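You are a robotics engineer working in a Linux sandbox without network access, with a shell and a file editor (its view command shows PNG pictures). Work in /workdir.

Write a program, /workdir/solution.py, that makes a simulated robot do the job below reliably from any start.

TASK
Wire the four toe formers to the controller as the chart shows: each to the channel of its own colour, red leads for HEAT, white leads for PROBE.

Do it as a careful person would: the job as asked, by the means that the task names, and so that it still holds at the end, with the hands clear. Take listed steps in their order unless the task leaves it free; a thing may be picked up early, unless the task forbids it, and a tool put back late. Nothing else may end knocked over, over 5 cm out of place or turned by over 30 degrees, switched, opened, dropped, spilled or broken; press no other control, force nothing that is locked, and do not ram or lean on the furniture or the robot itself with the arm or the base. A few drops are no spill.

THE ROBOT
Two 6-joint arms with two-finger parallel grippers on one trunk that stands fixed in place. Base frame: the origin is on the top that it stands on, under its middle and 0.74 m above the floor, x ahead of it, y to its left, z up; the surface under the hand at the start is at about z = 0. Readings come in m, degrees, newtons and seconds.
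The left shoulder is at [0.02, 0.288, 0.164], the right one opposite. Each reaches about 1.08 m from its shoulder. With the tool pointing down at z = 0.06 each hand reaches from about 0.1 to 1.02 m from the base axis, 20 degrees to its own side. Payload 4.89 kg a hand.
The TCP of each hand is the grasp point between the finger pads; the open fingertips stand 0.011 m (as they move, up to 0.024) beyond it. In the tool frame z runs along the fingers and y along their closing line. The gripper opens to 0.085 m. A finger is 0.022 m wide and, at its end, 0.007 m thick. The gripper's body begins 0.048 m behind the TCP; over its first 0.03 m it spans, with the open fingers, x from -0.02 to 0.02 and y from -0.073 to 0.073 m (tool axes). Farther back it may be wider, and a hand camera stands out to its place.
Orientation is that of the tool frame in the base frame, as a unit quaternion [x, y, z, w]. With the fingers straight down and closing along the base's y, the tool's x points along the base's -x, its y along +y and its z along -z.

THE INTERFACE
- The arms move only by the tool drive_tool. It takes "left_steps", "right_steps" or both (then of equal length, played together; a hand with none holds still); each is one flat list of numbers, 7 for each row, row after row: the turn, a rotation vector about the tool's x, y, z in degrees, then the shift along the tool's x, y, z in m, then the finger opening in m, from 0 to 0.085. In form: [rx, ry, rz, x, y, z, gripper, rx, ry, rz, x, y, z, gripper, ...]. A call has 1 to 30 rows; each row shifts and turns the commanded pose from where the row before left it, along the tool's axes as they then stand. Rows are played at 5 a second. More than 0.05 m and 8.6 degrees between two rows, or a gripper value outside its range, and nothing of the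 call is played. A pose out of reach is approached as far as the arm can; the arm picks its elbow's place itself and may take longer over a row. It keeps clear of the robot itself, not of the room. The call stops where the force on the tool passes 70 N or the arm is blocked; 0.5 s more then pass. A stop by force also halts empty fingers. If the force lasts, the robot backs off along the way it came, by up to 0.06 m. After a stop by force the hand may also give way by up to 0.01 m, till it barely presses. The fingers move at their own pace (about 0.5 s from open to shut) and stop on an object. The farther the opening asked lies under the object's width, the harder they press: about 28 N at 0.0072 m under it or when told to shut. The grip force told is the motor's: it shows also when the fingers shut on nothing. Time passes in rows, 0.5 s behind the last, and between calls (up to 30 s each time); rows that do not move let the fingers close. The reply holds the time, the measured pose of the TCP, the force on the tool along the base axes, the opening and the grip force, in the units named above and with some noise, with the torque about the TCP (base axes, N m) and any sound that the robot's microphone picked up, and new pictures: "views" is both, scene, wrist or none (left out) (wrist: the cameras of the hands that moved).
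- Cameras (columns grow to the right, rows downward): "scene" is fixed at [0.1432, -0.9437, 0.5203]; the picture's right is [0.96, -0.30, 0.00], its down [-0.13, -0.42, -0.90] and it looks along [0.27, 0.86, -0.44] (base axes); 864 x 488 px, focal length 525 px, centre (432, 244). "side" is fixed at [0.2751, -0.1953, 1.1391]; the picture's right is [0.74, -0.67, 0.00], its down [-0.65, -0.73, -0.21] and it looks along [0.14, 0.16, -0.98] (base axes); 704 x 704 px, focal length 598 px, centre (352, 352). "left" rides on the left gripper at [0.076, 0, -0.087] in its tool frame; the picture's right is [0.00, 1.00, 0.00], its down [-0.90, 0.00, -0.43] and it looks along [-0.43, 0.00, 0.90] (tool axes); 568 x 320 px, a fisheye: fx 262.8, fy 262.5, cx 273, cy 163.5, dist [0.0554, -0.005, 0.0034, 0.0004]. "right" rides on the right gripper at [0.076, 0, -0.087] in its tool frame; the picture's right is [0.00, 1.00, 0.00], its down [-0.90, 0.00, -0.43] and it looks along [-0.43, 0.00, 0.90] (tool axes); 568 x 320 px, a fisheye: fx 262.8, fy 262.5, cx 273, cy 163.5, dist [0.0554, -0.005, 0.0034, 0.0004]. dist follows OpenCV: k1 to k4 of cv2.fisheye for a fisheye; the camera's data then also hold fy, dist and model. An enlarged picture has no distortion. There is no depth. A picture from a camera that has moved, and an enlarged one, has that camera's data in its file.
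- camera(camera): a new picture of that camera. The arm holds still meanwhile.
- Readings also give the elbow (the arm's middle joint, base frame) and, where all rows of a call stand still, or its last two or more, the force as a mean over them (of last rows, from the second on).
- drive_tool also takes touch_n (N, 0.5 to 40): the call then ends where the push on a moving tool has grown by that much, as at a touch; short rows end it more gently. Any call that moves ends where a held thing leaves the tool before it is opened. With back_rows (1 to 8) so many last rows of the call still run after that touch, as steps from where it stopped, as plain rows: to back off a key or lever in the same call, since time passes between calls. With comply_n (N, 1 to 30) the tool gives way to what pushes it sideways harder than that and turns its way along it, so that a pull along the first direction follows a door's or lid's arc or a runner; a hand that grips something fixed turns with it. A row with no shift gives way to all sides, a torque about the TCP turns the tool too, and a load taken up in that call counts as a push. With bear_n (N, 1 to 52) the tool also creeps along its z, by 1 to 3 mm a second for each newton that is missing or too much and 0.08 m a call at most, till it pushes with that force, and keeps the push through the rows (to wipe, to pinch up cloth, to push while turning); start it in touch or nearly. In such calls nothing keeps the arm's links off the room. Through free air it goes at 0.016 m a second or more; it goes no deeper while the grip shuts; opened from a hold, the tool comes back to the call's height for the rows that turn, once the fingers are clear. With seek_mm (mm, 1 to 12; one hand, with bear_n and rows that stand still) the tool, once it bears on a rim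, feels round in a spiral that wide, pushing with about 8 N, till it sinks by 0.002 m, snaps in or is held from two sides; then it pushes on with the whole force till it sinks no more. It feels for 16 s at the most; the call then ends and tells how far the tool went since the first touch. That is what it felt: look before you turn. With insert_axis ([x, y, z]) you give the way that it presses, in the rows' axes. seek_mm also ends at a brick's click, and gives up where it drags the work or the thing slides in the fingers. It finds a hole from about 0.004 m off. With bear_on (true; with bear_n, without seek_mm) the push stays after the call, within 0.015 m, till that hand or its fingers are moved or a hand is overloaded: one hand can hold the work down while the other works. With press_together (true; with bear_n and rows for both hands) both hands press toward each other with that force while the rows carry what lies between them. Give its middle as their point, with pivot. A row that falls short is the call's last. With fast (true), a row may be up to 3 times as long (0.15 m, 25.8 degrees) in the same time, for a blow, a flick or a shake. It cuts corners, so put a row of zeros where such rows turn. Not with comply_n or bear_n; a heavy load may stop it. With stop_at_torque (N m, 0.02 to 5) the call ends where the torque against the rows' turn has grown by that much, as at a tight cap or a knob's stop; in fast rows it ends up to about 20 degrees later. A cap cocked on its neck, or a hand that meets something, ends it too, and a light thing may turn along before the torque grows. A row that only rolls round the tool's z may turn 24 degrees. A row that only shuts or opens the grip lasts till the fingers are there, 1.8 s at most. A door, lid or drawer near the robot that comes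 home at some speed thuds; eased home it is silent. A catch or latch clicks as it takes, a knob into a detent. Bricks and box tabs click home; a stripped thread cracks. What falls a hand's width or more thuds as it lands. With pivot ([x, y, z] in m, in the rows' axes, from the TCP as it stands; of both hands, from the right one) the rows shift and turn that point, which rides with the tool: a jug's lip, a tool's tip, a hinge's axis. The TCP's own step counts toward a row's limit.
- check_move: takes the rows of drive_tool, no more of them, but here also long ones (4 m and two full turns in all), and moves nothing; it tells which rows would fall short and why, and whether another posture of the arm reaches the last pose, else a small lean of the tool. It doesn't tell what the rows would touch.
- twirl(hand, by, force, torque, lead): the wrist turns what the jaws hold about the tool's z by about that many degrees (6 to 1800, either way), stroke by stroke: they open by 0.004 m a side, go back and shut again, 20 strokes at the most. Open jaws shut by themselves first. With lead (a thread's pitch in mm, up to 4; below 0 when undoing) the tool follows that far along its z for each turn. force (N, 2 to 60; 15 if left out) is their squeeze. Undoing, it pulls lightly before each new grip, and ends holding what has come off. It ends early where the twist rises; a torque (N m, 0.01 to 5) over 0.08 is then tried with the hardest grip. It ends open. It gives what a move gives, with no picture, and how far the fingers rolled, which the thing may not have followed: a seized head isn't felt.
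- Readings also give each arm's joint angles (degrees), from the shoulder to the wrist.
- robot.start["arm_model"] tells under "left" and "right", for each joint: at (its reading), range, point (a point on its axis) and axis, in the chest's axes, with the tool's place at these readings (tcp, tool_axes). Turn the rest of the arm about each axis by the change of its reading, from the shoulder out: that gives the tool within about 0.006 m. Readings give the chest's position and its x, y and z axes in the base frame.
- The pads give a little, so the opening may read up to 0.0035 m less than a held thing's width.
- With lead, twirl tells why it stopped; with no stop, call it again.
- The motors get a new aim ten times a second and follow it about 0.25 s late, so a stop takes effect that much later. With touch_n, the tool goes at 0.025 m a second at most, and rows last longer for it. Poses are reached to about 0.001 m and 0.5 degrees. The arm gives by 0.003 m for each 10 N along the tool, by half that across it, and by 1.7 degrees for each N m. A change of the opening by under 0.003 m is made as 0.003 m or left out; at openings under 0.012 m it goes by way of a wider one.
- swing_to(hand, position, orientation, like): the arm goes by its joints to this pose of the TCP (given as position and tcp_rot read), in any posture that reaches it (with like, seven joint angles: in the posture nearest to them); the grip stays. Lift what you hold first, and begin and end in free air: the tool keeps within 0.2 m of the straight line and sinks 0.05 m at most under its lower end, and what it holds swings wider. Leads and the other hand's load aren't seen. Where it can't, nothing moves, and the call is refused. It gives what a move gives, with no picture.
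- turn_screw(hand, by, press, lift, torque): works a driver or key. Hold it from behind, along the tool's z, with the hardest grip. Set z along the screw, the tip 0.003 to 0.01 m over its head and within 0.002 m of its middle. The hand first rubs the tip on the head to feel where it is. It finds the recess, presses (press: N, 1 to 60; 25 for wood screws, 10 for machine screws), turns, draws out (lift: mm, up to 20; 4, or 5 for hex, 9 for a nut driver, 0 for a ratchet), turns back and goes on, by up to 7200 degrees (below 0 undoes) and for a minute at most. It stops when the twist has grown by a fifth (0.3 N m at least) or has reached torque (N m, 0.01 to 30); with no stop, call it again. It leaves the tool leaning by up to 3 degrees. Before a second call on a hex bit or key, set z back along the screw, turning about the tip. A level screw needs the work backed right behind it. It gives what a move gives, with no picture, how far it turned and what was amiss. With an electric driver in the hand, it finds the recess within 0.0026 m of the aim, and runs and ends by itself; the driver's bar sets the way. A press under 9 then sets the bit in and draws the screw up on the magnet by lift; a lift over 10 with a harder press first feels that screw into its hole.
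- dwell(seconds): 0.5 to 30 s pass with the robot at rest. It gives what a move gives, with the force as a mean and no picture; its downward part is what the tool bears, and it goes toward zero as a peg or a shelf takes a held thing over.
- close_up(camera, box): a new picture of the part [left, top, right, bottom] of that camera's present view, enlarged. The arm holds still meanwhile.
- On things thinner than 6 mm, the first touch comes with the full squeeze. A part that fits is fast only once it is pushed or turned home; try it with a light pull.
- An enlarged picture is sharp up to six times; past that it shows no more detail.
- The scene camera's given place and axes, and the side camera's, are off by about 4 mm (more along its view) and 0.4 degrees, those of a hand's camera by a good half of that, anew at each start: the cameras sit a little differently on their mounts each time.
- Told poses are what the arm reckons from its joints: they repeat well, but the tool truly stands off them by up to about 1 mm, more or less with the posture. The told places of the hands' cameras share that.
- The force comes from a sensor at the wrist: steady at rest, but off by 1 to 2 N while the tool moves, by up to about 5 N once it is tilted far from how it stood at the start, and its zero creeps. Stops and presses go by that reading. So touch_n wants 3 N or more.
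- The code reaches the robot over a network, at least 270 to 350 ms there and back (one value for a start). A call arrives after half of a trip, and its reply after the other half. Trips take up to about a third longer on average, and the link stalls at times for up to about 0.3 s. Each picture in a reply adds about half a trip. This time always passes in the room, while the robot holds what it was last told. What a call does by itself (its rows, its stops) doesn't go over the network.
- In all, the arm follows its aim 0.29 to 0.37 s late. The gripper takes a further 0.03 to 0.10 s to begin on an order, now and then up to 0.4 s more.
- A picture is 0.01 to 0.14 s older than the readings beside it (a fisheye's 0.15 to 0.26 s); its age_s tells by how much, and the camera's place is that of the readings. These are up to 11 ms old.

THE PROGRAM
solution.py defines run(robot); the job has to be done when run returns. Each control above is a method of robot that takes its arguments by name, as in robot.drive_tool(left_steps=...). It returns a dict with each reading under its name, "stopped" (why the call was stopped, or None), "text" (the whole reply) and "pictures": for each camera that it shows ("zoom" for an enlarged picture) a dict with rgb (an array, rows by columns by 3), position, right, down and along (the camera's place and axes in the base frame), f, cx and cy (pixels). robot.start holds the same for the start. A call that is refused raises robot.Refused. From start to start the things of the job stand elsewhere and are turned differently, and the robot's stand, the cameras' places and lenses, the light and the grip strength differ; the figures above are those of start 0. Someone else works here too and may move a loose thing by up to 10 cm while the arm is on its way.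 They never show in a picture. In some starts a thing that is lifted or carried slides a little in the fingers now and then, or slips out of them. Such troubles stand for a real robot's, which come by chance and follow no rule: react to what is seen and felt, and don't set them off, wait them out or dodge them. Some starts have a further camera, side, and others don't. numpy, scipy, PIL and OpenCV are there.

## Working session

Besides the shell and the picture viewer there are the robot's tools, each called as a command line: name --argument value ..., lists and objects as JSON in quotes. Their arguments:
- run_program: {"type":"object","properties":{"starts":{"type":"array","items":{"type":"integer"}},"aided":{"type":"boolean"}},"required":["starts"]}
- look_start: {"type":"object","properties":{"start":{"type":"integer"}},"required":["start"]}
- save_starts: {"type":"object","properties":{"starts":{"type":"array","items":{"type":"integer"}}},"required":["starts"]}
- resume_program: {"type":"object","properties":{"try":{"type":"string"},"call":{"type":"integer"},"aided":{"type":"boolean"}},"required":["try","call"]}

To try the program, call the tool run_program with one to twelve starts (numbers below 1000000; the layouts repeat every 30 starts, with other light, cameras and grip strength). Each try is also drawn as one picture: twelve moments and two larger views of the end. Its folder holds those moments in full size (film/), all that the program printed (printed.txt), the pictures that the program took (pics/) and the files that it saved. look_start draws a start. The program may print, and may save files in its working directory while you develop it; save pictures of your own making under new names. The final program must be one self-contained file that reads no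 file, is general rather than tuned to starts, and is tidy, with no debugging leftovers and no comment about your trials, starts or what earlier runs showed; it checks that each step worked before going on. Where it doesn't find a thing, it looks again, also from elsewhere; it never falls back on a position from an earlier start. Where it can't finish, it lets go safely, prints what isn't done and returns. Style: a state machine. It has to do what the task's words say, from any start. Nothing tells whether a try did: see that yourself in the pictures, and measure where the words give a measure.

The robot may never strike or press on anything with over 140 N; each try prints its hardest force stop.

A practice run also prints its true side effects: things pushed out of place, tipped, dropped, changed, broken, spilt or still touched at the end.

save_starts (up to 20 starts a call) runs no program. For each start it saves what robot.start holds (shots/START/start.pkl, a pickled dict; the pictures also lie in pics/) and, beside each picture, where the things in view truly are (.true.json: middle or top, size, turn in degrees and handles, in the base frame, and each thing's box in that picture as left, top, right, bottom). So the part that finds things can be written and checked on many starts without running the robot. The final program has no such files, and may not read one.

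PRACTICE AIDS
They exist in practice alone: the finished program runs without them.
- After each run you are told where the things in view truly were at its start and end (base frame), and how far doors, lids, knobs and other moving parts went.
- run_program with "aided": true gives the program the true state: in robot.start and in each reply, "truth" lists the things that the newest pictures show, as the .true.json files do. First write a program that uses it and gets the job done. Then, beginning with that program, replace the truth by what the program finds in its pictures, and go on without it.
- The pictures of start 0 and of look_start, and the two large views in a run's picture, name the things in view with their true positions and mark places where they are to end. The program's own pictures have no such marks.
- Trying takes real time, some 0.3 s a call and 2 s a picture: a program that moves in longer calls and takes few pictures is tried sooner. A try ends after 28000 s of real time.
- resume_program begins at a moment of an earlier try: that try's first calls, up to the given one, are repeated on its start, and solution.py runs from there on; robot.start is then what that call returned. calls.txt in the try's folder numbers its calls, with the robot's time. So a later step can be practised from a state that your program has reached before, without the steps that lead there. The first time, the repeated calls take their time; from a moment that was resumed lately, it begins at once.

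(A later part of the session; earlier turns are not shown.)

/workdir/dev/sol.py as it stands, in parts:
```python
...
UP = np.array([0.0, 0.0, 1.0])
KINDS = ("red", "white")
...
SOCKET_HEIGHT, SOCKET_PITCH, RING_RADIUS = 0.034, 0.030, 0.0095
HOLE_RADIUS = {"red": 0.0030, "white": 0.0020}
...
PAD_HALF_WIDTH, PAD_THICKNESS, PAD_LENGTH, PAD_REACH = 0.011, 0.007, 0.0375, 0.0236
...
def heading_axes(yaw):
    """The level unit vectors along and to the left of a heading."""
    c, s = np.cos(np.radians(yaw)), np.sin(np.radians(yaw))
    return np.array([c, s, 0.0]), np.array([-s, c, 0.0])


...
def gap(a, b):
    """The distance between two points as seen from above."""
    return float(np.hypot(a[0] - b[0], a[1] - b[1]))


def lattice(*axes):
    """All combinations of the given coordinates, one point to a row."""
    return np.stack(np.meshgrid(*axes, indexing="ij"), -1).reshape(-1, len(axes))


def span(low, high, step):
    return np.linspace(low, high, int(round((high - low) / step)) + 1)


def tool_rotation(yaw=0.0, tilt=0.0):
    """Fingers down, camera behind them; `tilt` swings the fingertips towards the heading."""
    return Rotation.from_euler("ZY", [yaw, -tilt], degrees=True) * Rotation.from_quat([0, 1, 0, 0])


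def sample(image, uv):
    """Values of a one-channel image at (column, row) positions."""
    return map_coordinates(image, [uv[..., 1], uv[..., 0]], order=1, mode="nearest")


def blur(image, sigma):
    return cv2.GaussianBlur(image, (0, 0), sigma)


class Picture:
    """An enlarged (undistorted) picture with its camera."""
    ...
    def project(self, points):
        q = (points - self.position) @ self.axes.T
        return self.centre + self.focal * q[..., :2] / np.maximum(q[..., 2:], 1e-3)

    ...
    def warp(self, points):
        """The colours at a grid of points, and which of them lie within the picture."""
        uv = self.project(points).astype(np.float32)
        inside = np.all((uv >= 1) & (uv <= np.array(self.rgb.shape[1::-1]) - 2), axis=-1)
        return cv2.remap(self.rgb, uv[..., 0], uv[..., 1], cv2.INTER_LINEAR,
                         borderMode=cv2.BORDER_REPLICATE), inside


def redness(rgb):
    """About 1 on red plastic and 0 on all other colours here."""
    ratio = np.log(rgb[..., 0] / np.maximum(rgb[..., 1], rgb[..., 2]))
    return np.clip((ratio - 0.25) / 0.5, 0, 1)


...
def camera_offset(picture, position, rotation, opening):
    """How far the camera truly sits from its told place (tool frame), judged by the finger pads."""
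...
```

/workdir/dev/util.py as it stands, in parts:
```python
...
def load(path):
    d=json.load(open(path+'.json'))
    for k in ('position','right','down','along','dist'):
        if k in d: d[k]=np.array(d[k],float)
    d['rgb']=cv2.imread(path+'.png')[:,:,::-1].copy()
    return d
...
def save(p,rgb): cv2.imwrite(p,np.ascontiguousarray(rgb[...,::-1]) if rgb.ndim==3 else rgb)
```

```bash
cd /workdir && cat dev/base0.py dev/g2.py dev/util.py dev/cal1.py dev/mont.py dev/build.sh
```

```text
import numpy as np, cv2, pickle
from scipy.spatial.transform import Rotation as Rot
np.set_printoptions(precision=4, suppress=True, linewidth=200)
VERB=False
def tool_rot(yaw=0., tilt=0.):
    return Rot.from_euler('ZY', [yaw, -tilt], degrees=True) * Rot.from_quat([0,1,0,0])
class Arm:
    def __init__(s, robot, name):
        s.robot=robot; s.name=name; s.r=robot.start; s.g=0.085
        s.p,s.R=s.pose()
        c=robot.start['pictures'][name]; s.lens=c
        s.cam_p=s.R.inv().apply(c['position']-s.p); s.cam_A=s.R.inv().apply(np.array([c['right'],c['down'],c['along']]))
    def pose(s): return np.array(s.r[s.name+'_position'],float), Rot.from_quat(s.r[s.name+'_tcp_rot'])
    def go(s,p,R,g=None,step=0.045,hold=1,**k):
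        if g is not None: s.g=g
        p=np.array(p,float); rv=(s.R.inv()*R).as_rotvec()
        n=int(max(1,np.ceil(np.linalg.norm(p-s.p)/step),np.ceil(np.degrees(np.linalg.norm(rv))/8)))
        rows=[];Q=s.R
        for i in range(n):
            rows+=[*np.degrees(rv/n),*Q.inv().apply((p-s.p)/n),s.g]; Q=Q*Rot.from_rotvec(rv/n)
        rows+=[0,0,0,0,0,0,s.g]*hold
        s.r=s.robot.drive_tool(**{s.name+'_steps':[float(v) for v in rows]},views='none',**k)
        s.p,s.R=p,R
        mp,mR=s.pose()
        if VERB: print(s.name,p,(mp-p)*1e3,np.degrees((mR.inv()*R).magnitude()).round(2),s.r['stopped'],s.r[s.name+'_joint angles'])
        if s.r['stopped'] or np.linalg.norm(mp-p)>0.003: s.p,s.R=mp,mR
    def zoom(s,P):
        p,R=s.pose(); c=s.lens
        q=(np.array(P,float)-p-R.apply(s.cam_p))@R.apply(s.cam_A).T
        t=q[:,:2]/q[:,2:]
        mid=(t.min(0)+t.max(0))/2; h=(t.max(0)-t.min(0)).max()/2
        e=mid+np.array([[-h,0],[h,0]])
        r=np.linalg.norm(e,axis=1,keepdims=True); th=np.arctan(r); k=c['dist']
        uv=e/r*th*(1+k[0]*th**2+k[1]*th**4+k[2]*th**6+k[3]*th**8)*c['f']+[c['cx'],c['cy']]
        v=np.clip(uv[:,1].mean(),6,314)
        box=[int(max(uv[0,0],0)),int(v-5),int(min(uv[1,0],568)),int(v+5)]
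        z=s.robot.close_up(camera=s.name,box=box)['pictures']['zoom']
        if VERB: print("zoom"[:0]+'zoom',box,mid,h,'got',(284-z['cx'])/z['f'],(284-z['cy'])/z['f'],284/z['f'])
        return z
def rect(x0,x1,y0,y1,z=0.): return [(x0,y0,z),(x0,y1,z),(x1,y0,z),(x1,y1,z)]
def run(robot):
    A={1:Arm(robot,'left'),-1:Arm(robot,'right')}; D={}
    T=D['truth']=robot.start.get('truth')
    things=T['things'] if isinstance(T,dict) else T
    plugs=[t for t in things if 'plug' in t['name']]
    yc=-0.03
    for s,a in A.items(): a.go([0.37,yc+s*0.27,0.42],tool_rot(),hold=2)
    for s,a in A.items():
        D['mos',s]=[a.zoom([(0.1,yc+s*y,0),(0.57,yc+s*y,0),(0.32,yc+s*y-0.2,0),(0.32,yc+s*y+0.2,0)]) for y in (0.0,0.40)]
        p,Q=a.pose()
        D['open',s]=(a.zoom([p+Q.apply([0,y,0.0]) for y in (-0.06,0.06)]),{k:v for k,v in a.r.items() if k!='pictures'})
    for s,a in A.items():
        a.go([0.35,yc+s*0.17,0.22],tool_rot(0,20),hold=2)
        D['pan',s]=a.zoom([(0.49,yc+s*y,0.034) for y in (-0.07,0.42)])
        a.go([0.37,yc+s*0.27,0.42],tool_rot(),g=0.03)
    for s,a in A.items():
        mine=[t for t in plugs if (t['centre'][1]-yc)*s>0]
        D['close',s]=[]
        for t in mine[1::2][:2]:
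            c=np.array(t['centre']); Q=tool_rot(t['yaw']+90)
            a.go(c*[1,1,0]+[0,0,0.337]-Q.apply(a.cam_p),Q,hold=2)
            D['close',s].append((t,a.zoom([c+[x,y,0] for x in (-0.06,0.06) for y in (-0.06,0.06)])))
        a.go([0.30,yc+s*0.2,0.12],tool_rot(),hold=2)
        p,Q=a.pose()
        D['fing',s]=(a.zoom([p+Q.apply([0,y,0.015]) for y in (-0.035,0.035)]),{k:v for k,v in a.r.items() if k!='pictures'})
        a.go([0.37,yc+s*0.27,0.42],tool_rot())
    pickle.dump(D,open('data.pkl','wb'))
import numpy as np, cv2, json, pickle
def load(path):
    d=json.load(open(path+'.json'))
    for k in ('position','right','down','along','dist'):
        if k in d: d[k]=np.array(d[k],float)
    d['rgb']=cv2.imread(path+'.png')[:,:,::-1].copy()
    return d
def axes(c):
    A=np.array([c['right'],c['down'],c['along']],float)
    U,_,V=np.linalg.svd(A); return U@V
def project(c,P):
    q=(np.asarray(P,float)-c['position'])@axes(c).T
    if c.get('model')=='fisheye':
        r=np.hypot(q[...,0],q[...,1]); th=np.arctan2(r,q[...,2]); k=c['dist']; t2=th*th
        s=th*(1+t2*(k[0]+t2*(k[1]+t2*(k[2]+t2*k[3]))))/np.maximum(r,1e-9)
    else: s=1/q[...,2]
    return np.stack([c['cx']+c['f']*q[...,0]*s,c['cy']+c.get('fy',c['f'])*q[...,1]*s],-1)
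def ray(c,uv):
    uv=np.asarray(uv,float)
    x=(uv[...,0]-c['cx'])/c['f']; y=(uv[...,1]-c['cy'])/c.get('fy',c['f'])
    if c.get('model')=='fisheye':
        rd=np.hypot(x,y); th=rd.copy(); k=c['dist']
        for _ in range(12):
            t2=th*th; th=rd/(1+t2*(k[0]+t2*(k[1]+t2*(k[2]+t2*k[3]))))
        s=np.sin(th)/np.maximum(rd,1e-9); d=np.stack([x*s,y*s,np.cos(th)],-1)
    else:
        d=np.stack([x,y,np.ones_like(x)],-1); d/=np.linalg.norm(d,axis=-1,keepdims=True)
    return d@axes(c)
def onz(c,uv,z):
    d=ray(c,uv); t=(z-c['position'][2])/d[...,2]; return c['position']+d*t[...,None]
def onx(c,uv,x):
    d=ray(c,uv); t=(x-c['position'][0])/d[...,0]; return c['position']+d*t[...,None]
def tri(obs):
    A=np.zeros((3,3));b=np.zeros(3)
    for c,uv in obs:
        d=ray(c,uv); M=np.eye(3)-np.outer(d,d); A+=M; b+=M@c['position']
    return np.linalg.solve(A,b)
def warp(c,P):
    uv=project(c,P).astype(np.float32)
    return cv2.remap(c['rgb'],uv[...,0],uv[...,1],cv2.INTER_CUBIC)
def save(p,rgb): cv2.imwrite(p,np.ascontiguousarray(rgb[...,::-1]) if rgb.ndim==3 else rgb)
import sys; sys.path.insert(0,'dev')
from sol import *
import pickle, util, time
np.set_printoptions(precision=2, suppress=True, linewidth=200)
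ST=[0, 2, 3, 5, 9, 10, 13, 14, 15, 17, 18, 19]
out={};ims=[]
for st in ST:
  D=pickle.load(open(f'runs/007_start{st}/data.pkl','rb'))
  for s,h in ((1,'left'),(-1,'right')):
    c,r=D['fing',s]; p=np.array(r[h+'_position']); R=Rotation.from_quat(r[h+'_tcp_rot']); w=r[h+'_grip_width']
    pic=Picture(c); off,sc=camera_offset(pic,p,R,w); out[st,s]=off
    print(st,h,off*1e3,round(sc,2),w,'told',R.inv().apply(c['position']-p)*1e3)
    pic=Picture(c,R.apply(off)); im=(255*(c['rgb']/255.)**0.6).astype(np.uint8).copy()
    for uv in pic.project(p+R.apply(pad_edges(w)[0])): cv2.circle(im,tuple((uv*16).astype(int)),24,(0,255,0),-1,cv2.LINE_AA,4)
    ims.append(im[130:,:])
print(np.mean(list(out.values()),0)*1e3,np.std(list(out.values()),0)*1e3)
pickle.dump(out,open('dev/offs.pkl','wb'))
util.save('v/a.png',np.vstack([np.hstack(ims[i:i+3]) for i in (0,3,6)]))
import sys, cv2, numpy as np, glob, os
def mont(files,out,cols=4,size=480):
    ims=[]
    for f in files:
        im=cv2.imread(f); s=size/max(im.shape[:2]); im=cv2.resize(im,None,fx=s,fy=s,interpolation=cv2.INTER_AREA if s<1 else cv2.INTER_CUBIC)
        c=np.zeros((size,size,3),np.uint8); c[:im.shape[0],:im.shape[1]]=im[:size,:size]
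        cv2.putText(c,os.path.basename(f)[:-4],(4,size-8),0,0.55,(0,255,255),1); ims.append(c)
    while len(ims)%cols: ims.append(np.zeros_like(ims[0]))
    cv2.imwrite(out,np.vstack([np.hstack(ims[i:i+cols]) for i in range(0,len(ims),cols)]))
if __name__=='__main__':
    a=sys.argv[1:]; cols=4; size=480
    while a[0].startswith('-'):
        if a[0]=='-c': cols=int(a[1])
        if a[0]=='-s': size=int(a[1])
        a=a[2:]
    mont(a,'/workdir/v/a.png',cols,size)
#!/bin/bash
cd /workdir; cat src/[a-y]_*.py > dev/sol.py
```

View /workdir/start0/pics/000_scene.png

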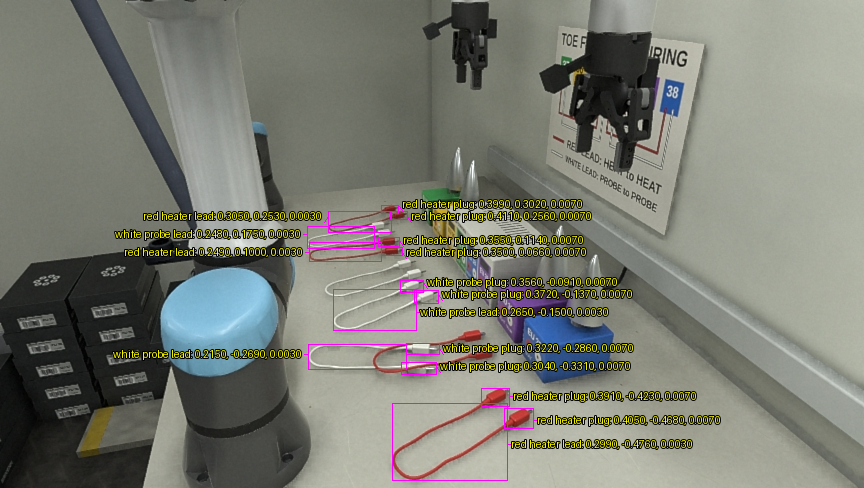

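View /workdir/start0/pics/000_side.png

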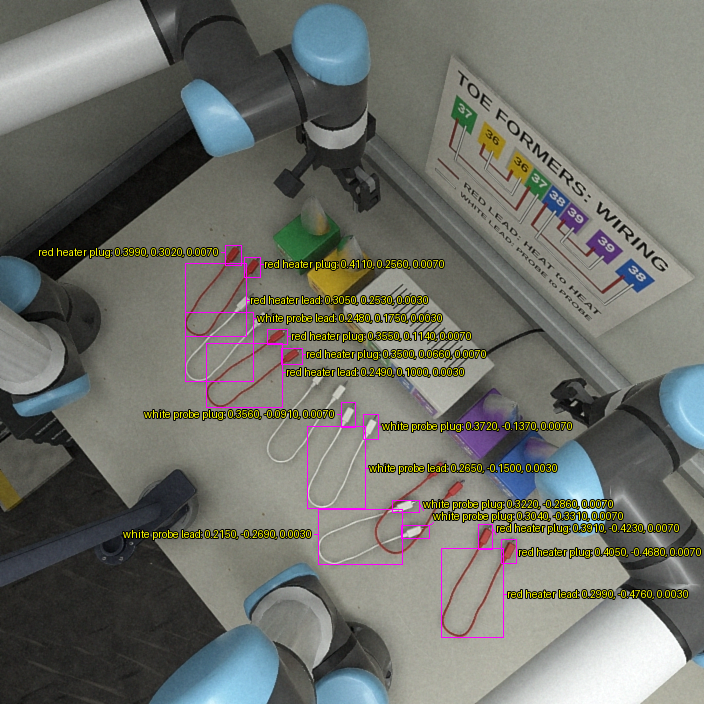

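View /workdir/v/a.png

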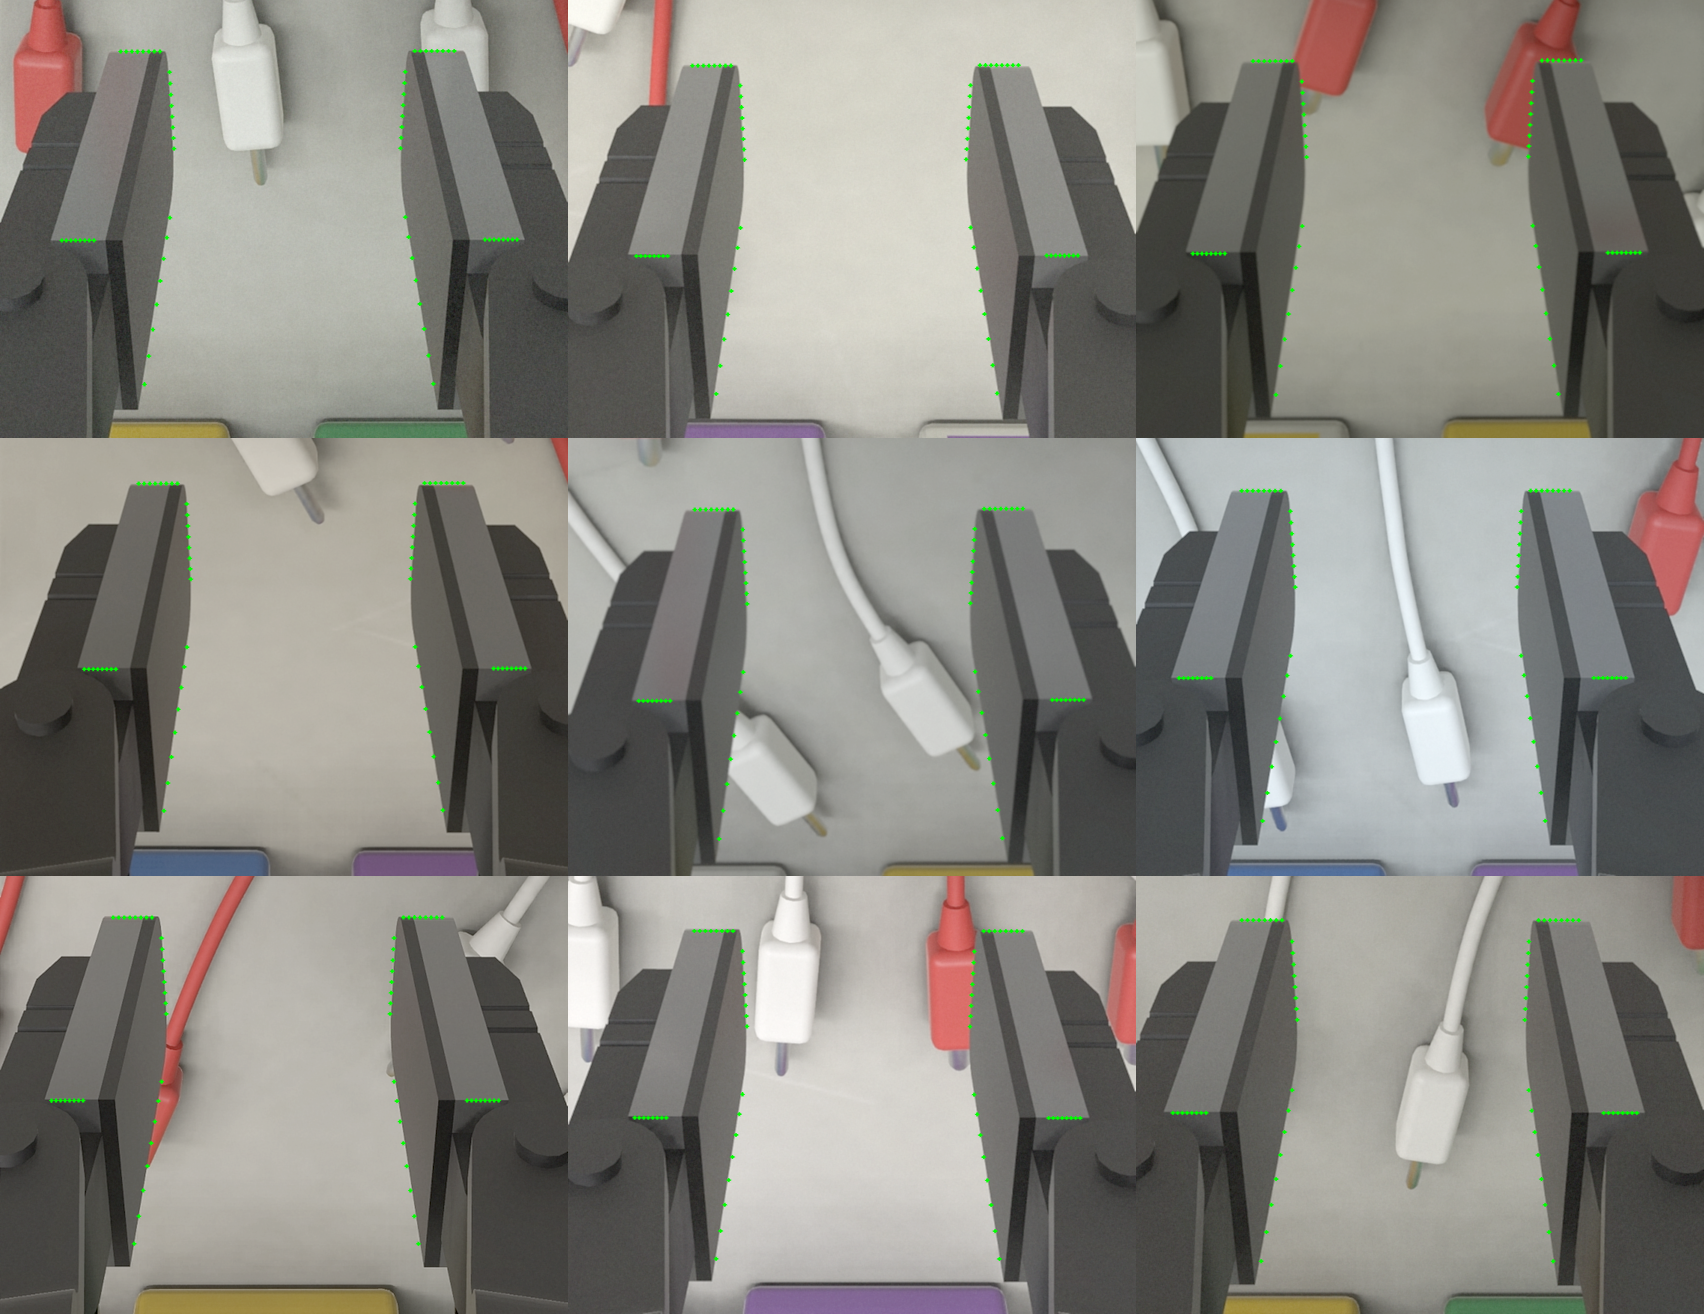

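```bash
cd /workdir && cat > dev/show1.py <<'E'
import sys; sys.path.insert(0,'dev')
import pickle, util, numpy as np
ims=[]
for st in (0,3,17):
  D=pickle.load(open(f'runs/007_start{st}/data.pkl','rb'))
  ims.append(np.vstack([D['pan',1]['rgb'][130:430],D['pan',-1]['rgb'][130:430],D['mos',1][0]['rgb']]))
util.save('v/a.png',np.hstack(ims))
E
python3 dev/show1.py
```

```text
(no output)
```

View /workdir/v/a.png

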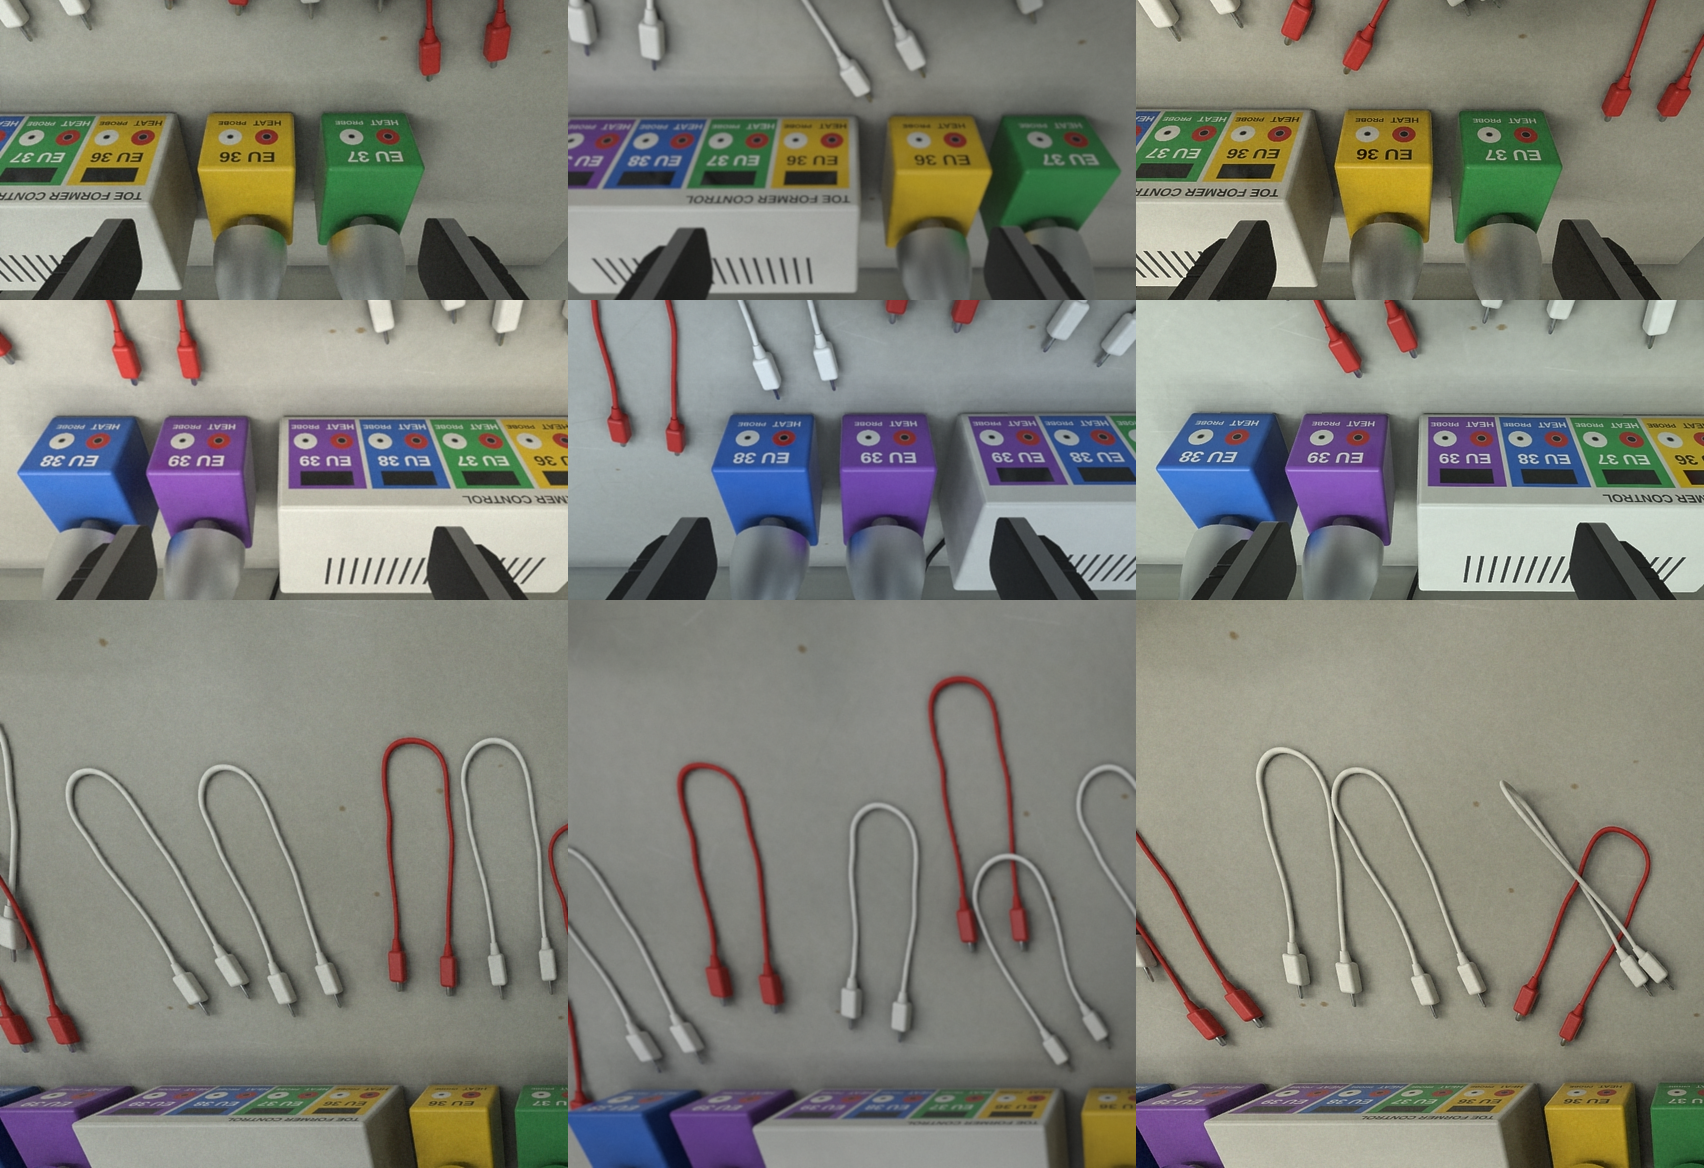

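```bash
cd /workdir && cat > src/d_panel.py <<'E'


# ---------------------------------------------------------------- sockets

def circle(radius, count=12, yaw=0.0):
    """Points round the origin on an upright face that is approached along `yaw`."""
    angle = np.arange(count)[:, None] * 2 * np.pi / count
    return radius * (np.cos(angle) * heading_axes(yaw)[1] + np.sin(angle) * UP)


def hole_contrast(picture, light, centres, kind):
    """How much darker than its rim the hole of a socket would be at each of these places."""
    def level(radius):
        return sample(light, picture.project(centres[:, None] + circle(radius))).mean(1)
    return level(HOLE_RADIUS[kind] + 0.0008) - level(HOLE_RADIUS[kind] - 0.0008)


def find_ports(picture):
    """The pairs of a red and a white socket in view: their sockets and the colour round them."""
    eye = picture.position
    half = np.array([0, SOCKET_PITCH / 2, 0])
    places = lattice(span(eye[0] + 0.08, eye[0] + 0.40, 0.001), span(eye[1] - 0.26, eye[1] + 0.26, 0.001),
                     [SOCKET_HEIGHT])
    red, pale = redness(picture.rgb), np.log(picture.rgb.min(-1))
    places = places[sample(red, picture.project(places + half + [0, 0.0065, 0])) > 0.5]

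    def ring(image, offset, radius):
        return sample(image, picture.project(places[:, None] + offset + circle(radius)))

    red_ring = np.sort(ring(red, half, 0.0065), 1)[:, :6].mean(1) - ring(red, half, 0.013).mean(1)
    white_ring = np.sort(ring(pale, -half, 0.006), 1)[:, :6].mean(1)
    surround = np.maximum(ring(pale, -half, 0.0005).mean(1), np.median(ring(pale, -half, 0.0125), 1))
    score = np.minimum(red_ring, white_ring - surround)

    ports, light = [], np.log(picture.rgb[..., 0])
    while len(places) and score.max() > 0.3:
        middle = places[np.argmax(score)]
        sockets = {}
        for kind, side in zip(KINDS, (1, -1)):
            near = middle + side * half + lattice(*[span(-0.003, 0.003, 0.0002)] * 2, [0])
            sockets[kind] = near[np.argmax(hole_contrast(picture, light, near, kind))]
        spots = middle + lattice([0], span(-0.002, 0.002, 0.001), span(-0.006, 0.006, 0.002))
        paint = picture.warp(spots[None])[0][0].mean(0)
        white = picture.warp((sockets["white"] + circle(0.006))[None])[0][0].mean(0)
        if picture.warp((middle + circle(0.026))[None])[1].all():
            ports.append(Port(sockets, paint / white / np.linalg.norm(paint / white), gap(middle, eye)))
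        keep = np.linalg.norm(places - middle, axis=1) > 0.035
        places, score = places[keep], score[keep]
    return ports


@dataclass(eq=False)
class Port:
    """The HEAT and PROBE sockets of one former or one channel."""
    sockets: dict
    colour: np.ndarray
    seen_from: float

    @property
    def middle(self):
        return (self.sockets["red"] + self.sockets["white"]) / 2
E
cat > dev/t_ports.py <<'E'
import sys; sys.path.insert(0,'dev')
from sol import *
import pickle, util, time
np.set_printoptions(precision=2, suppress=True, linewidth=200)
ST=[0, 2, 3, 5, 9, 10, 13, 14, 15, 17, 18, 19]
offs=pickle.load(open('dev/offs.pkl','rb'))
for st in ST:
  D=pickle.load(open(f'runs/007_start{st}/data.pkl','rb'))
  for s in (1,-1):
    t=time.time()
    pic=Picture(D['pan',s],tool_rotation(0,20).apply(offs[st,s]+[0,0,0.002]))
    P=sorted(find_ports(pic),key=lambda p:p.middle[1])
    print(st,s,'%.1fs'%(time.time()-t),' '.join('(%.1f %.1f|%.1f)'%(*(p.middle[:2]*1e3),1e3*gap(*p.sockets.values())) for p in P))
    if st in(0,3): print([p.colour for p in P])
E
dev/build.sh && python3 dev/t_ports.py
```

```text
0 1 0.1s (467.5 -47.1|29.8) (467.4 14.5|29.8) (467.2 115.8|30.0) (467.1 215.3|29.8)
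[array([0.39, 0.79, 0.48], dtype=float32), array([0.75, 0.63, 0.19], dtype=float32), array([0.75, 0.63, 0.19], dtype=float32), array([0.38, 0.8 , 0.47], dtype=float32)]
0 -1 0.1s (468.0 -375.0|29.8) (468.7 -275.2|30.2) (469.4 -173.2|30.2) (469.9 -111.3|30.0) (470.3 -49.0|30.2)
[array([0.31, 0.48, 0.82], dtype=float32), array([0.55, 0.37, 0.75], dtype=float32), array([0.55, 0.37, 0.75], dtype=float32), array([0.29, 0.47, 0.83], dtype=float32), array([0.4 , 0.78, 0.48], dtype=float32)]
2 1 0.1s (468.4 -11.4|29.8) (468.4 50.5|29.6) (468.4 112.2|29.8) (468.5 213.6|29.8) (468.6 312.6|29.8)
2 -1 0.1s (468.0 -274.0|29.6) (468.3 -174.7|29.8) (468.6 -73.5|29.8) (468.8 -11.8|30.0)
3 1 0.1s (468.7 -11.3|30.0) (468.5 50.6|29.8) (468.3 112.5|30.0) (468.1 213.9|29.6) (468.0 313.1|29.6)
[array([0.29, 0.47, 0.83], dtype=float32), array([0.38, 0.79, 0.48], dtype=float32), array([0.75, 0.63, 0.19], dtype=float32), array([0.76, 0.63, 0.19], dtype=float32), array([0.39, 0.78, 0.48], dtype=float32)]
3 -1 0.1s (469.6 -274.7|29.8) (469.9 -174.8|30.0) (470.0 -72.8|30.0) (470.2 -10.7|29.8)
[array([0.29, 0.47, 0.83], dtype=float32), array([0.55, 0.37, 0.75], dtype=float32), array([0.55, 0.37, 0.75], dtype=float32), array([0.29, 0.47, 0.83], dtype=float32)]
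5 1 0.1s (468.0 2.6|29.8) (468.1 64.3|29.6) (468.1 165.9|30.0) (468.1 265.5|30.0)
5 -1 0.1s (465.5 -324.8|29.8) (466.2 -225.6|29.8) (466.9 -124.3|30.0) (467.1 -63.0|29.8)
9 1 0.1s (467.4 -45.8|29.4) (467.4 15.6|29.4) (467.6 116.4|29.8) (467.7 215.8|29.8)
9 -1 0.1s (469.0 -373.9|30.0) (468.7 -274.3|30.0) (468.4 -173.1|30.0) (468.2 -111.7|29.6) (468.2 -50.1|29.6)
10 1 0.1s (468.7 -47.2|29.8) (468.9 14.3|30.0) (469.2 115.9|30.0) (469.5 215.6|29.8)
10 -1 0.1s (470.0 -374.3|30.0) (470.2 -274.5|30.0) (470.3 -172.5|30.0) (470.5 -110.6|29.8) (470.7 -48.6|30.2)
13 1 0.1s (467.7 -47.6|29.6) (468.2 13.9|29.8) (469.2 115.2|30.0) (469.9 215.1|30.2)
13 -1 0.1s (466.5 -373.7|29.8) (466.8 -274.4|29.6) (467.3 -173.3|29.8) (467.6 -111.9|29.8) (468.0 -50.2|29.6)
14 1 0.1s (472.5 -49.5|30.4) (472.0 12.7|30.0) (471.5 115.2|30.2) (470.9 215.7|30.0)
14 -1 0.1s (469.3 -374.1|29.8) (469.4 -274.7|29.8) (469.5 -173.0|30.0) (469.6 -111.2|30.0) (469.7 -49.2|30.0)
15 1 0.1s (468.0 -48.9|29.6) (468.3 12.7|30.0) (468.5 114.4|29.8) (468.9 214.0|29.8)
15 -1 0.1s (466.8 -373.0|29.6) (466.2 -273.7|29.8) (465.7 -172.7|29.8) (465.4 -111.1|29.8) (465.1 -49.8|29.6)
17 1 0.1s (465.6 -46.8|29.4) (465.8 14.5|30.0) (465.4 115.7|29.6) (465.5 214.6|29.8)
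17 -1 0.1s (467.5 -371.7|29.4) (467.8 -272.8|29.6) (467.8 -171.6|30.0) (468.0 -109.9|30.2) (467.9 -48.3|30.2)
18 1 0.1s (468.3 -47.0|29.8) (468.3 14.4|30.2) (468.4 116.1|30.0) (468.5 215.6|30.2)
18 -1 0.1s (469.0 -373.4|29.6) (468.9 -274.1|29.8) (468.6 -172.5|29.8) (468.4 -110.7|29.8) (468.4 -48.7|29.8)
19 1 0.1s (469.2 -48.3|30.4) (469.0 14.0|29.8) (469.0 115.7|30.0) (469.1 216.0|29.8)
19 -1 0.1s (466.0 -372.2|29.4) (466.4 -273.5|29.6) (466.6 -172.5|29.6) (466.8 -111.1|29.6) (467.0 -49.6|29.8)
```

```bash
cd /workdir && cat > dev/t_cal2.py <<'E'
import sys; sys.path.insert(0,'dev')
from sol import *
import pickle, util, time
np.set_printoptions(precision=2, suppress=True, linewidth=200)
ST=[0, 2, 3, 5, 9, 10, 13, 14, 15, 17, 18, 19]
offs=pickle.load(open('dev/offs.pkl','rb'))
rows=[]
for st in ST:
  D=pickle.load(open(f'runs/007_start{st}/data.pkl','rb'))
  for s in (1,-1):
    r=[]
    for k in (0,1):
      pic=Picture(D['pan',s],k*tool_rotation(0,20).apply(offs[st,s]+[0,0,0.002]))
      P=sorted(find_ports(pic),key=lambda p:-s*p.middle[1])
      r+=[gap(P[0].middle,P[3].middle)*1e3,P[1].middle[0]*1e3]
    # triangulate with the survey view
    a=Picture(D['pan',s]); b=Picture(D['mos',s][0]); 
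    P=sorted(find_ports(a),key=lambda p:-s*p.middle[1]); c=P[2].sockets['white']
    d=(c-a.position)/np.linalg.norm(c-a.position); 
    L=lattice(span(-.008,.008,.0002),span(-.003,.003,.0003)); pts=c+L[:,:1]*d+L[:,1:]*[0,1,0]
    lg=np.log(b.rgb.min(-1)); sc=sample(lg,b.project(pts[:,None]+circle(0.0075))).mean(1)-sample(lg,b.project(pts[:,None]+circle(0.0115))).mean(1)
    r+=list(pts[np.argmax(sc)][[0,2]]*1e3)
    rows.append(r); print(st,s,np.array(r),offs[st,s]*1e3)
print(np.mean(rows,0),np.std(rows,0))
E
python3 dev/t_cal2.py; python3 - <<'E'
import json,glob
for s in range(20):
    T=json.load(open(glob.glob(f'/workdir/shots/{s}/pics/*scene.true.json')[0])); T=T['things'] if isinstance(T,dict) else T
    print(s,sorted(set(round(t['centre'][2],4) for t in T if 'plug' in t['name'])),end='; ')
E
```

```text
0 1 [263.6  466.9  262.4  467.2  470.06  30.74] [-0.7  0.  -0.7]
0 -1 [264.01 471.3  263.71 468.73 474.45  31.37] [ 2.3 -0.1 -2.6]
2 1 [263.5  469.8  262.1  468.47 471.21  32.25] [ 0.5  0.5 -0.7]
2 -1 [261.4  467.6  262.2  468.31 470.71  30.93] [-0.2 -1.7 -2.8]
3 1 [264.2  472.3  262.5  468.09 472.9   33.56] [ 3.1 -0.9 -1.4]
3 -1 [264.   469.5  264.   469.94 470.59  33.02] [-0.4  2.1 -1.8]
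5 1 [262.2  466.5  262.9  468.13 468.07  32.14] [-1.2  1.4 -2.3]
5 -1 [261.9  467.1  261.8  466.18 469.18  32.25] [ 0.8 -0.3 -2.2]
9 1 [264.4  465.8  261.6  467.62 467.19  32.23] [-3.   1.7  1.8]
9 -1 [263.7  469.6  262.2  468.68 471.05  32.08] [ 0.1  1.  -0.6]
10 1 [263.1  471.4  262.8  469.18 472.37  32.52] [ 1.9  1.8 -2.4]
10 -1 [262.5  468.2  263.7  470.18 472.36  29.41] [-1.3  1.5 -2.7]
13 1 [261.41 470.2  262.71 469.15 469.92  33.32] [ 1.7  0.6 -3.9]
13 -1 [255.9  462.5  261.8  466.84 467.16  29.23] [-1.3 -2.7 -7.5]
14 1 [264.4  472.9  265.2  471.5  476.91  30.24] [ 1.8 -0.6 -3.5]
14 -1 [260.5  466.6  262.9  469.39 470.28  30.14] [-1.5 -1.8 -3.8]
15 1 [262.8  467.7  262.9  468.52 470.58  30.47] [-0.8  2.5 -1.8]
15 -1 [259.8  467.3  261.9  466.19 467.64  32.96] [ 1.9 -0.5 -4.7]
17 1 [263.2  466.4  261.4  465.42 467.15  33.73] [ 0.  -0.2 -0.2]
17 -1 [264.3  470.1  261.8  467.84 471.58  32.38] [ 1.  -1.3  0. ]
18 1 [267.2  471.9  262.6  468.43 473.04  32.66] [1.1 1.4 2. ]
18 -1 [263.1  469.3  262.7  468.92 470.28  32.82] [ 0.4 -0.1 -2. ]
19 1 [265.3  473.4  264.3  468.99 475.73  31.18] [ 3.7  0.2 -2.4]
19 -1 [259.4  466.1  261.1  466.45 468.98  31.03] [ 0.5 -0.6 -4. ]
[262.74 468.77 262.64 468.27 470.81  31.78] [2.22 2.6  0.96 1.37 2.54 1.25]
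0 [0.007]; 1 [0.007]; 2 [0.007, 0.008]; 3 [0.007]; 4 [0.007, 0.008]; 5 [0.007]; 6 [0.007]; 7 [0.007, 0.008]; 8 [0.007]; 9 [0.007]; 10 [0.007]; 11 [0.007]; 12 [0.007]; 13 [0.007]; 14 [0.007, 0.008]; 15 [0.007]; 16 [0.007]; 17 [0.007]; 18 [0.007]; 19 [0.007]; 
```

```bash
cd /workdir && cat > dev/t_cal3.py <<'E'
import sys; sys.path.insert(0,'dev')
import sol
from sol import *
import pickle
np.set_printoptions(precision=2, suppress=True, linewidth=200)
ST=[0, 2, 3, 5, 9, 10, 13, 14, 15, 17, 18, 19]
DD={st:pickle.load(open(f'runs/007_start{st}/data.pkl','rb')) for st in ST}
def mk(di,dl,dt,db,df):
    def pad_edges(opening):
        inner, outer = opening / 2+di, opening / 2 + PAD_THICKNESS
        back, tip = PAD_HALF_WIDTH, PAD_REACH+dt; root=tip - PAD_LENGTH-dl
        edges = [((back - 0.0016+db, inner + 0.001, tip - 0.0005), (back - 0.0016+db, outer - 0.001, tip - 0.0005), (1, 0, 1)),
                 ((-back+df, inner, tip - 0.008), (-back+df, inner, root + 0.003), (0, -1, 0)),
                 ((-0.006, inner, tip), (0.006, inner, tip), (0, -1, 0)),
                 ((back, inner + 0.003, root), (back, outer - 0.001, root), (0, 0, 1))]
        points, steps = [], []
        for (start, end, step), side in itertools.product(edges, (1, -1)):
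            points.append(np.linspace(start, end, 8) * [1, side, 1])
            steps.append(np.tile(np.array(step) * [1, side, 1], (8, 1)))
        return np.concatenate(points), np.concatenate(steps) * 0.0003
    return pad_edges
for prm in [(0,0,0,0,0),(-.00025,0,0,0,0),(-.00025,-.0005,0,0,0),(-.00025,-.001,0,0,0),(-.00025,-.0005,0,-.0005,0),(-.0004,-.001,0,0,0)]:
  sol.pad_edges=mk(*prm); rows=[]
  for st in ST:
    D=DD[st]
    for s,h in ((1,'left'),(-1,'right')):
      c,r=D['fing',s]; p=np.array(r[h+'_position']); R=Rotation.from_quat(r[h+'_tcp_rot']); w=r[h+'_grip_width']
      off,sc=camera_offset(Picture(c),p,R,0.030)
      P=sorted(find_ports(Picture(D['pan',s],tool_rotation(0,20).apply(off))),key=lambda p:-s*p.middle[1])
      rows.append([*off*1e3,sc*100,gap(P[0].middle,P[3].middle)*1e3,P[1].middle[0]*1e3,w*1e3])
  print(prm,np.mean(rows,0),np.std(rows,0),flush=True)
E
python3 dev/t_cal3.py
```

```text
(0, 0, 0, 0, 0) [  0.12   0.16  -1.72  43.79 264.42 469.49  30.13] [1.39 1.28 2.09 3.75 0.89 1.43 0.28]
(-0.00025, 0, 0, 0, 0) [ -1.01   0.15  -0.02  39.67 263.08 470.03  30.13] [1.38 1.28 2.27 4.   1.11 1.48 0.28]
(-0.00025, -0.0005, 0, 0, 0) [ -1.04   0.14   0.13  43.15 262.93 469.98  30.13] [1.45 1.27 2.12 3.84 0.9  1.44 0.28]
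(-0.00025, -0.001, 0, 0, 0) [ -1.32   0.17   0.89  45.   262.27 469.95  30.13] [1.4  1.28 2.11 3.34 0.91 1.42 0.28]
(-0.00025, -0.0005, 0, -0.0005, 0) [ -1.61   0.15   0.7   45.42 262.6  470.4   30.13] [1.38 1.27 2.03 3.25 0.9  1.4  0.28]
(-0.0004, -0.001, 0, 0, 0) [ -1.78   0.16   1.45  43.55 261.86 470.23  30.13] [1.42 1.28 2.12 3.64 0.92 1.41 0.28]
```

```bash
cd /workdir && cat > dev/t_w.py <<'E'
import sys; sys.path.insert(0,'dev')
from sol import *
import pickle, util
np.set_printoptions(precision=2, suppress=True, linewidth=200)
ST=[0, 2, 3, 5, 9, 10, 13, 14, 15, 17, 18, 19]
ims=[]
for st in ST:
  D=pickle.load(open(f'runs/007_start{st}/data.pkl','rb'))
  for s in (1,-1):
    o=[]
    for c in D['mos',s]+[x[1] for x in D['close',s]]:
      pic=Picture(c); 
      m=blur(pic.rgb.min(-1),0.8)[50:450,100:470]; md=np.median(m)
      o.append('%3.0f %.2f'%(md,np.log(np.percentile(m,99.5)/md)))
    print(st,s,' | '.join(o))
    if (st,s) in((2,-1),(3,1),(9,-1),(15,-1)): ims.append(np.hstack([c['rgb'] for c in (D['mos',s][::s]+[D['close',s][0][1]])]))
util.save('v/a.png',cv2.resize(np.vstack(ims),None,fx=.75,fy=.75,interpolation=cv2.INTER_AREA))
E
python3 dev/t_w.py
```

```text
0 1 135 0.33 | 113 0.24 | 123 0.17 | 136 0.09
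0 -1 184 0.32 | 187 0.23 | 157 0.41 | 176 0.36
2 1 121 0.31 | 104 0.34 | 109 0.46 | 116 0.48
2 -1 107 0.34 | 123 0.12 | 115 0.40 | 121 0.15
3 1 130 0.29 | 101 0.42 | 119 0.12 | 114 0.48
3 -1 143 0.26 | 156 0.16 | 148 0.37 | 141 0.12
5 1 132 0.27 | 118 0.44 | 114 0.43 | 122 0.41
5 -1 169 0.28 | 178 0.19 | 161 0.36 | 156 0.43
9 1 131 0.32 | 109 0.22 | 125 0.46 | 122 0.33
9 -1 141 0.31 | 169 0.25 | 160 0.38 | 141 0.43
10 1 117 0.34 | 108 0.47 | 116 0.14 | 143 0.10
10 -1 130 0.32 | 128 0.29 | 112 0.37 | 123 0.43
13 1 122 0.37 | 102 0.21 | 121 0.12 | 135 0.44
13 -1 126 0.34 | 156 0.24 | 137 0.34 | 135 0.43
14 1 164 0.29 | 138 0.32 | 154 0.13 | 170 0.39
14 -1 170 0.24 | 211 0.14 | 184 0.25 | 169 0.31
15 1 107 0.39 | 105 0.17 |  94 0.18 | 118 0.51
15 -1 126 0.38 | 157 0.24 | 146 0.39 | 146 0.41
17 1 136 0.37 | 121 0.16 | 126 0.16 | 143 0.44
17 -1 160 0.33 | 176 0.24 | 157 0.35 | 157 0.33
18 1 121 0.34 | 104 0.28 | 113 0.18 | 125 0.49
18 -1 150 0.34 | 160 0.27 | 134 0.37 | 134 0.41
19 1 132 0.33 | 107 0.39 | 129 0.48 | 138 0.50
19 -1 147 0.32 | 149 0.23 | 141 0.35 | 127 0.43
```

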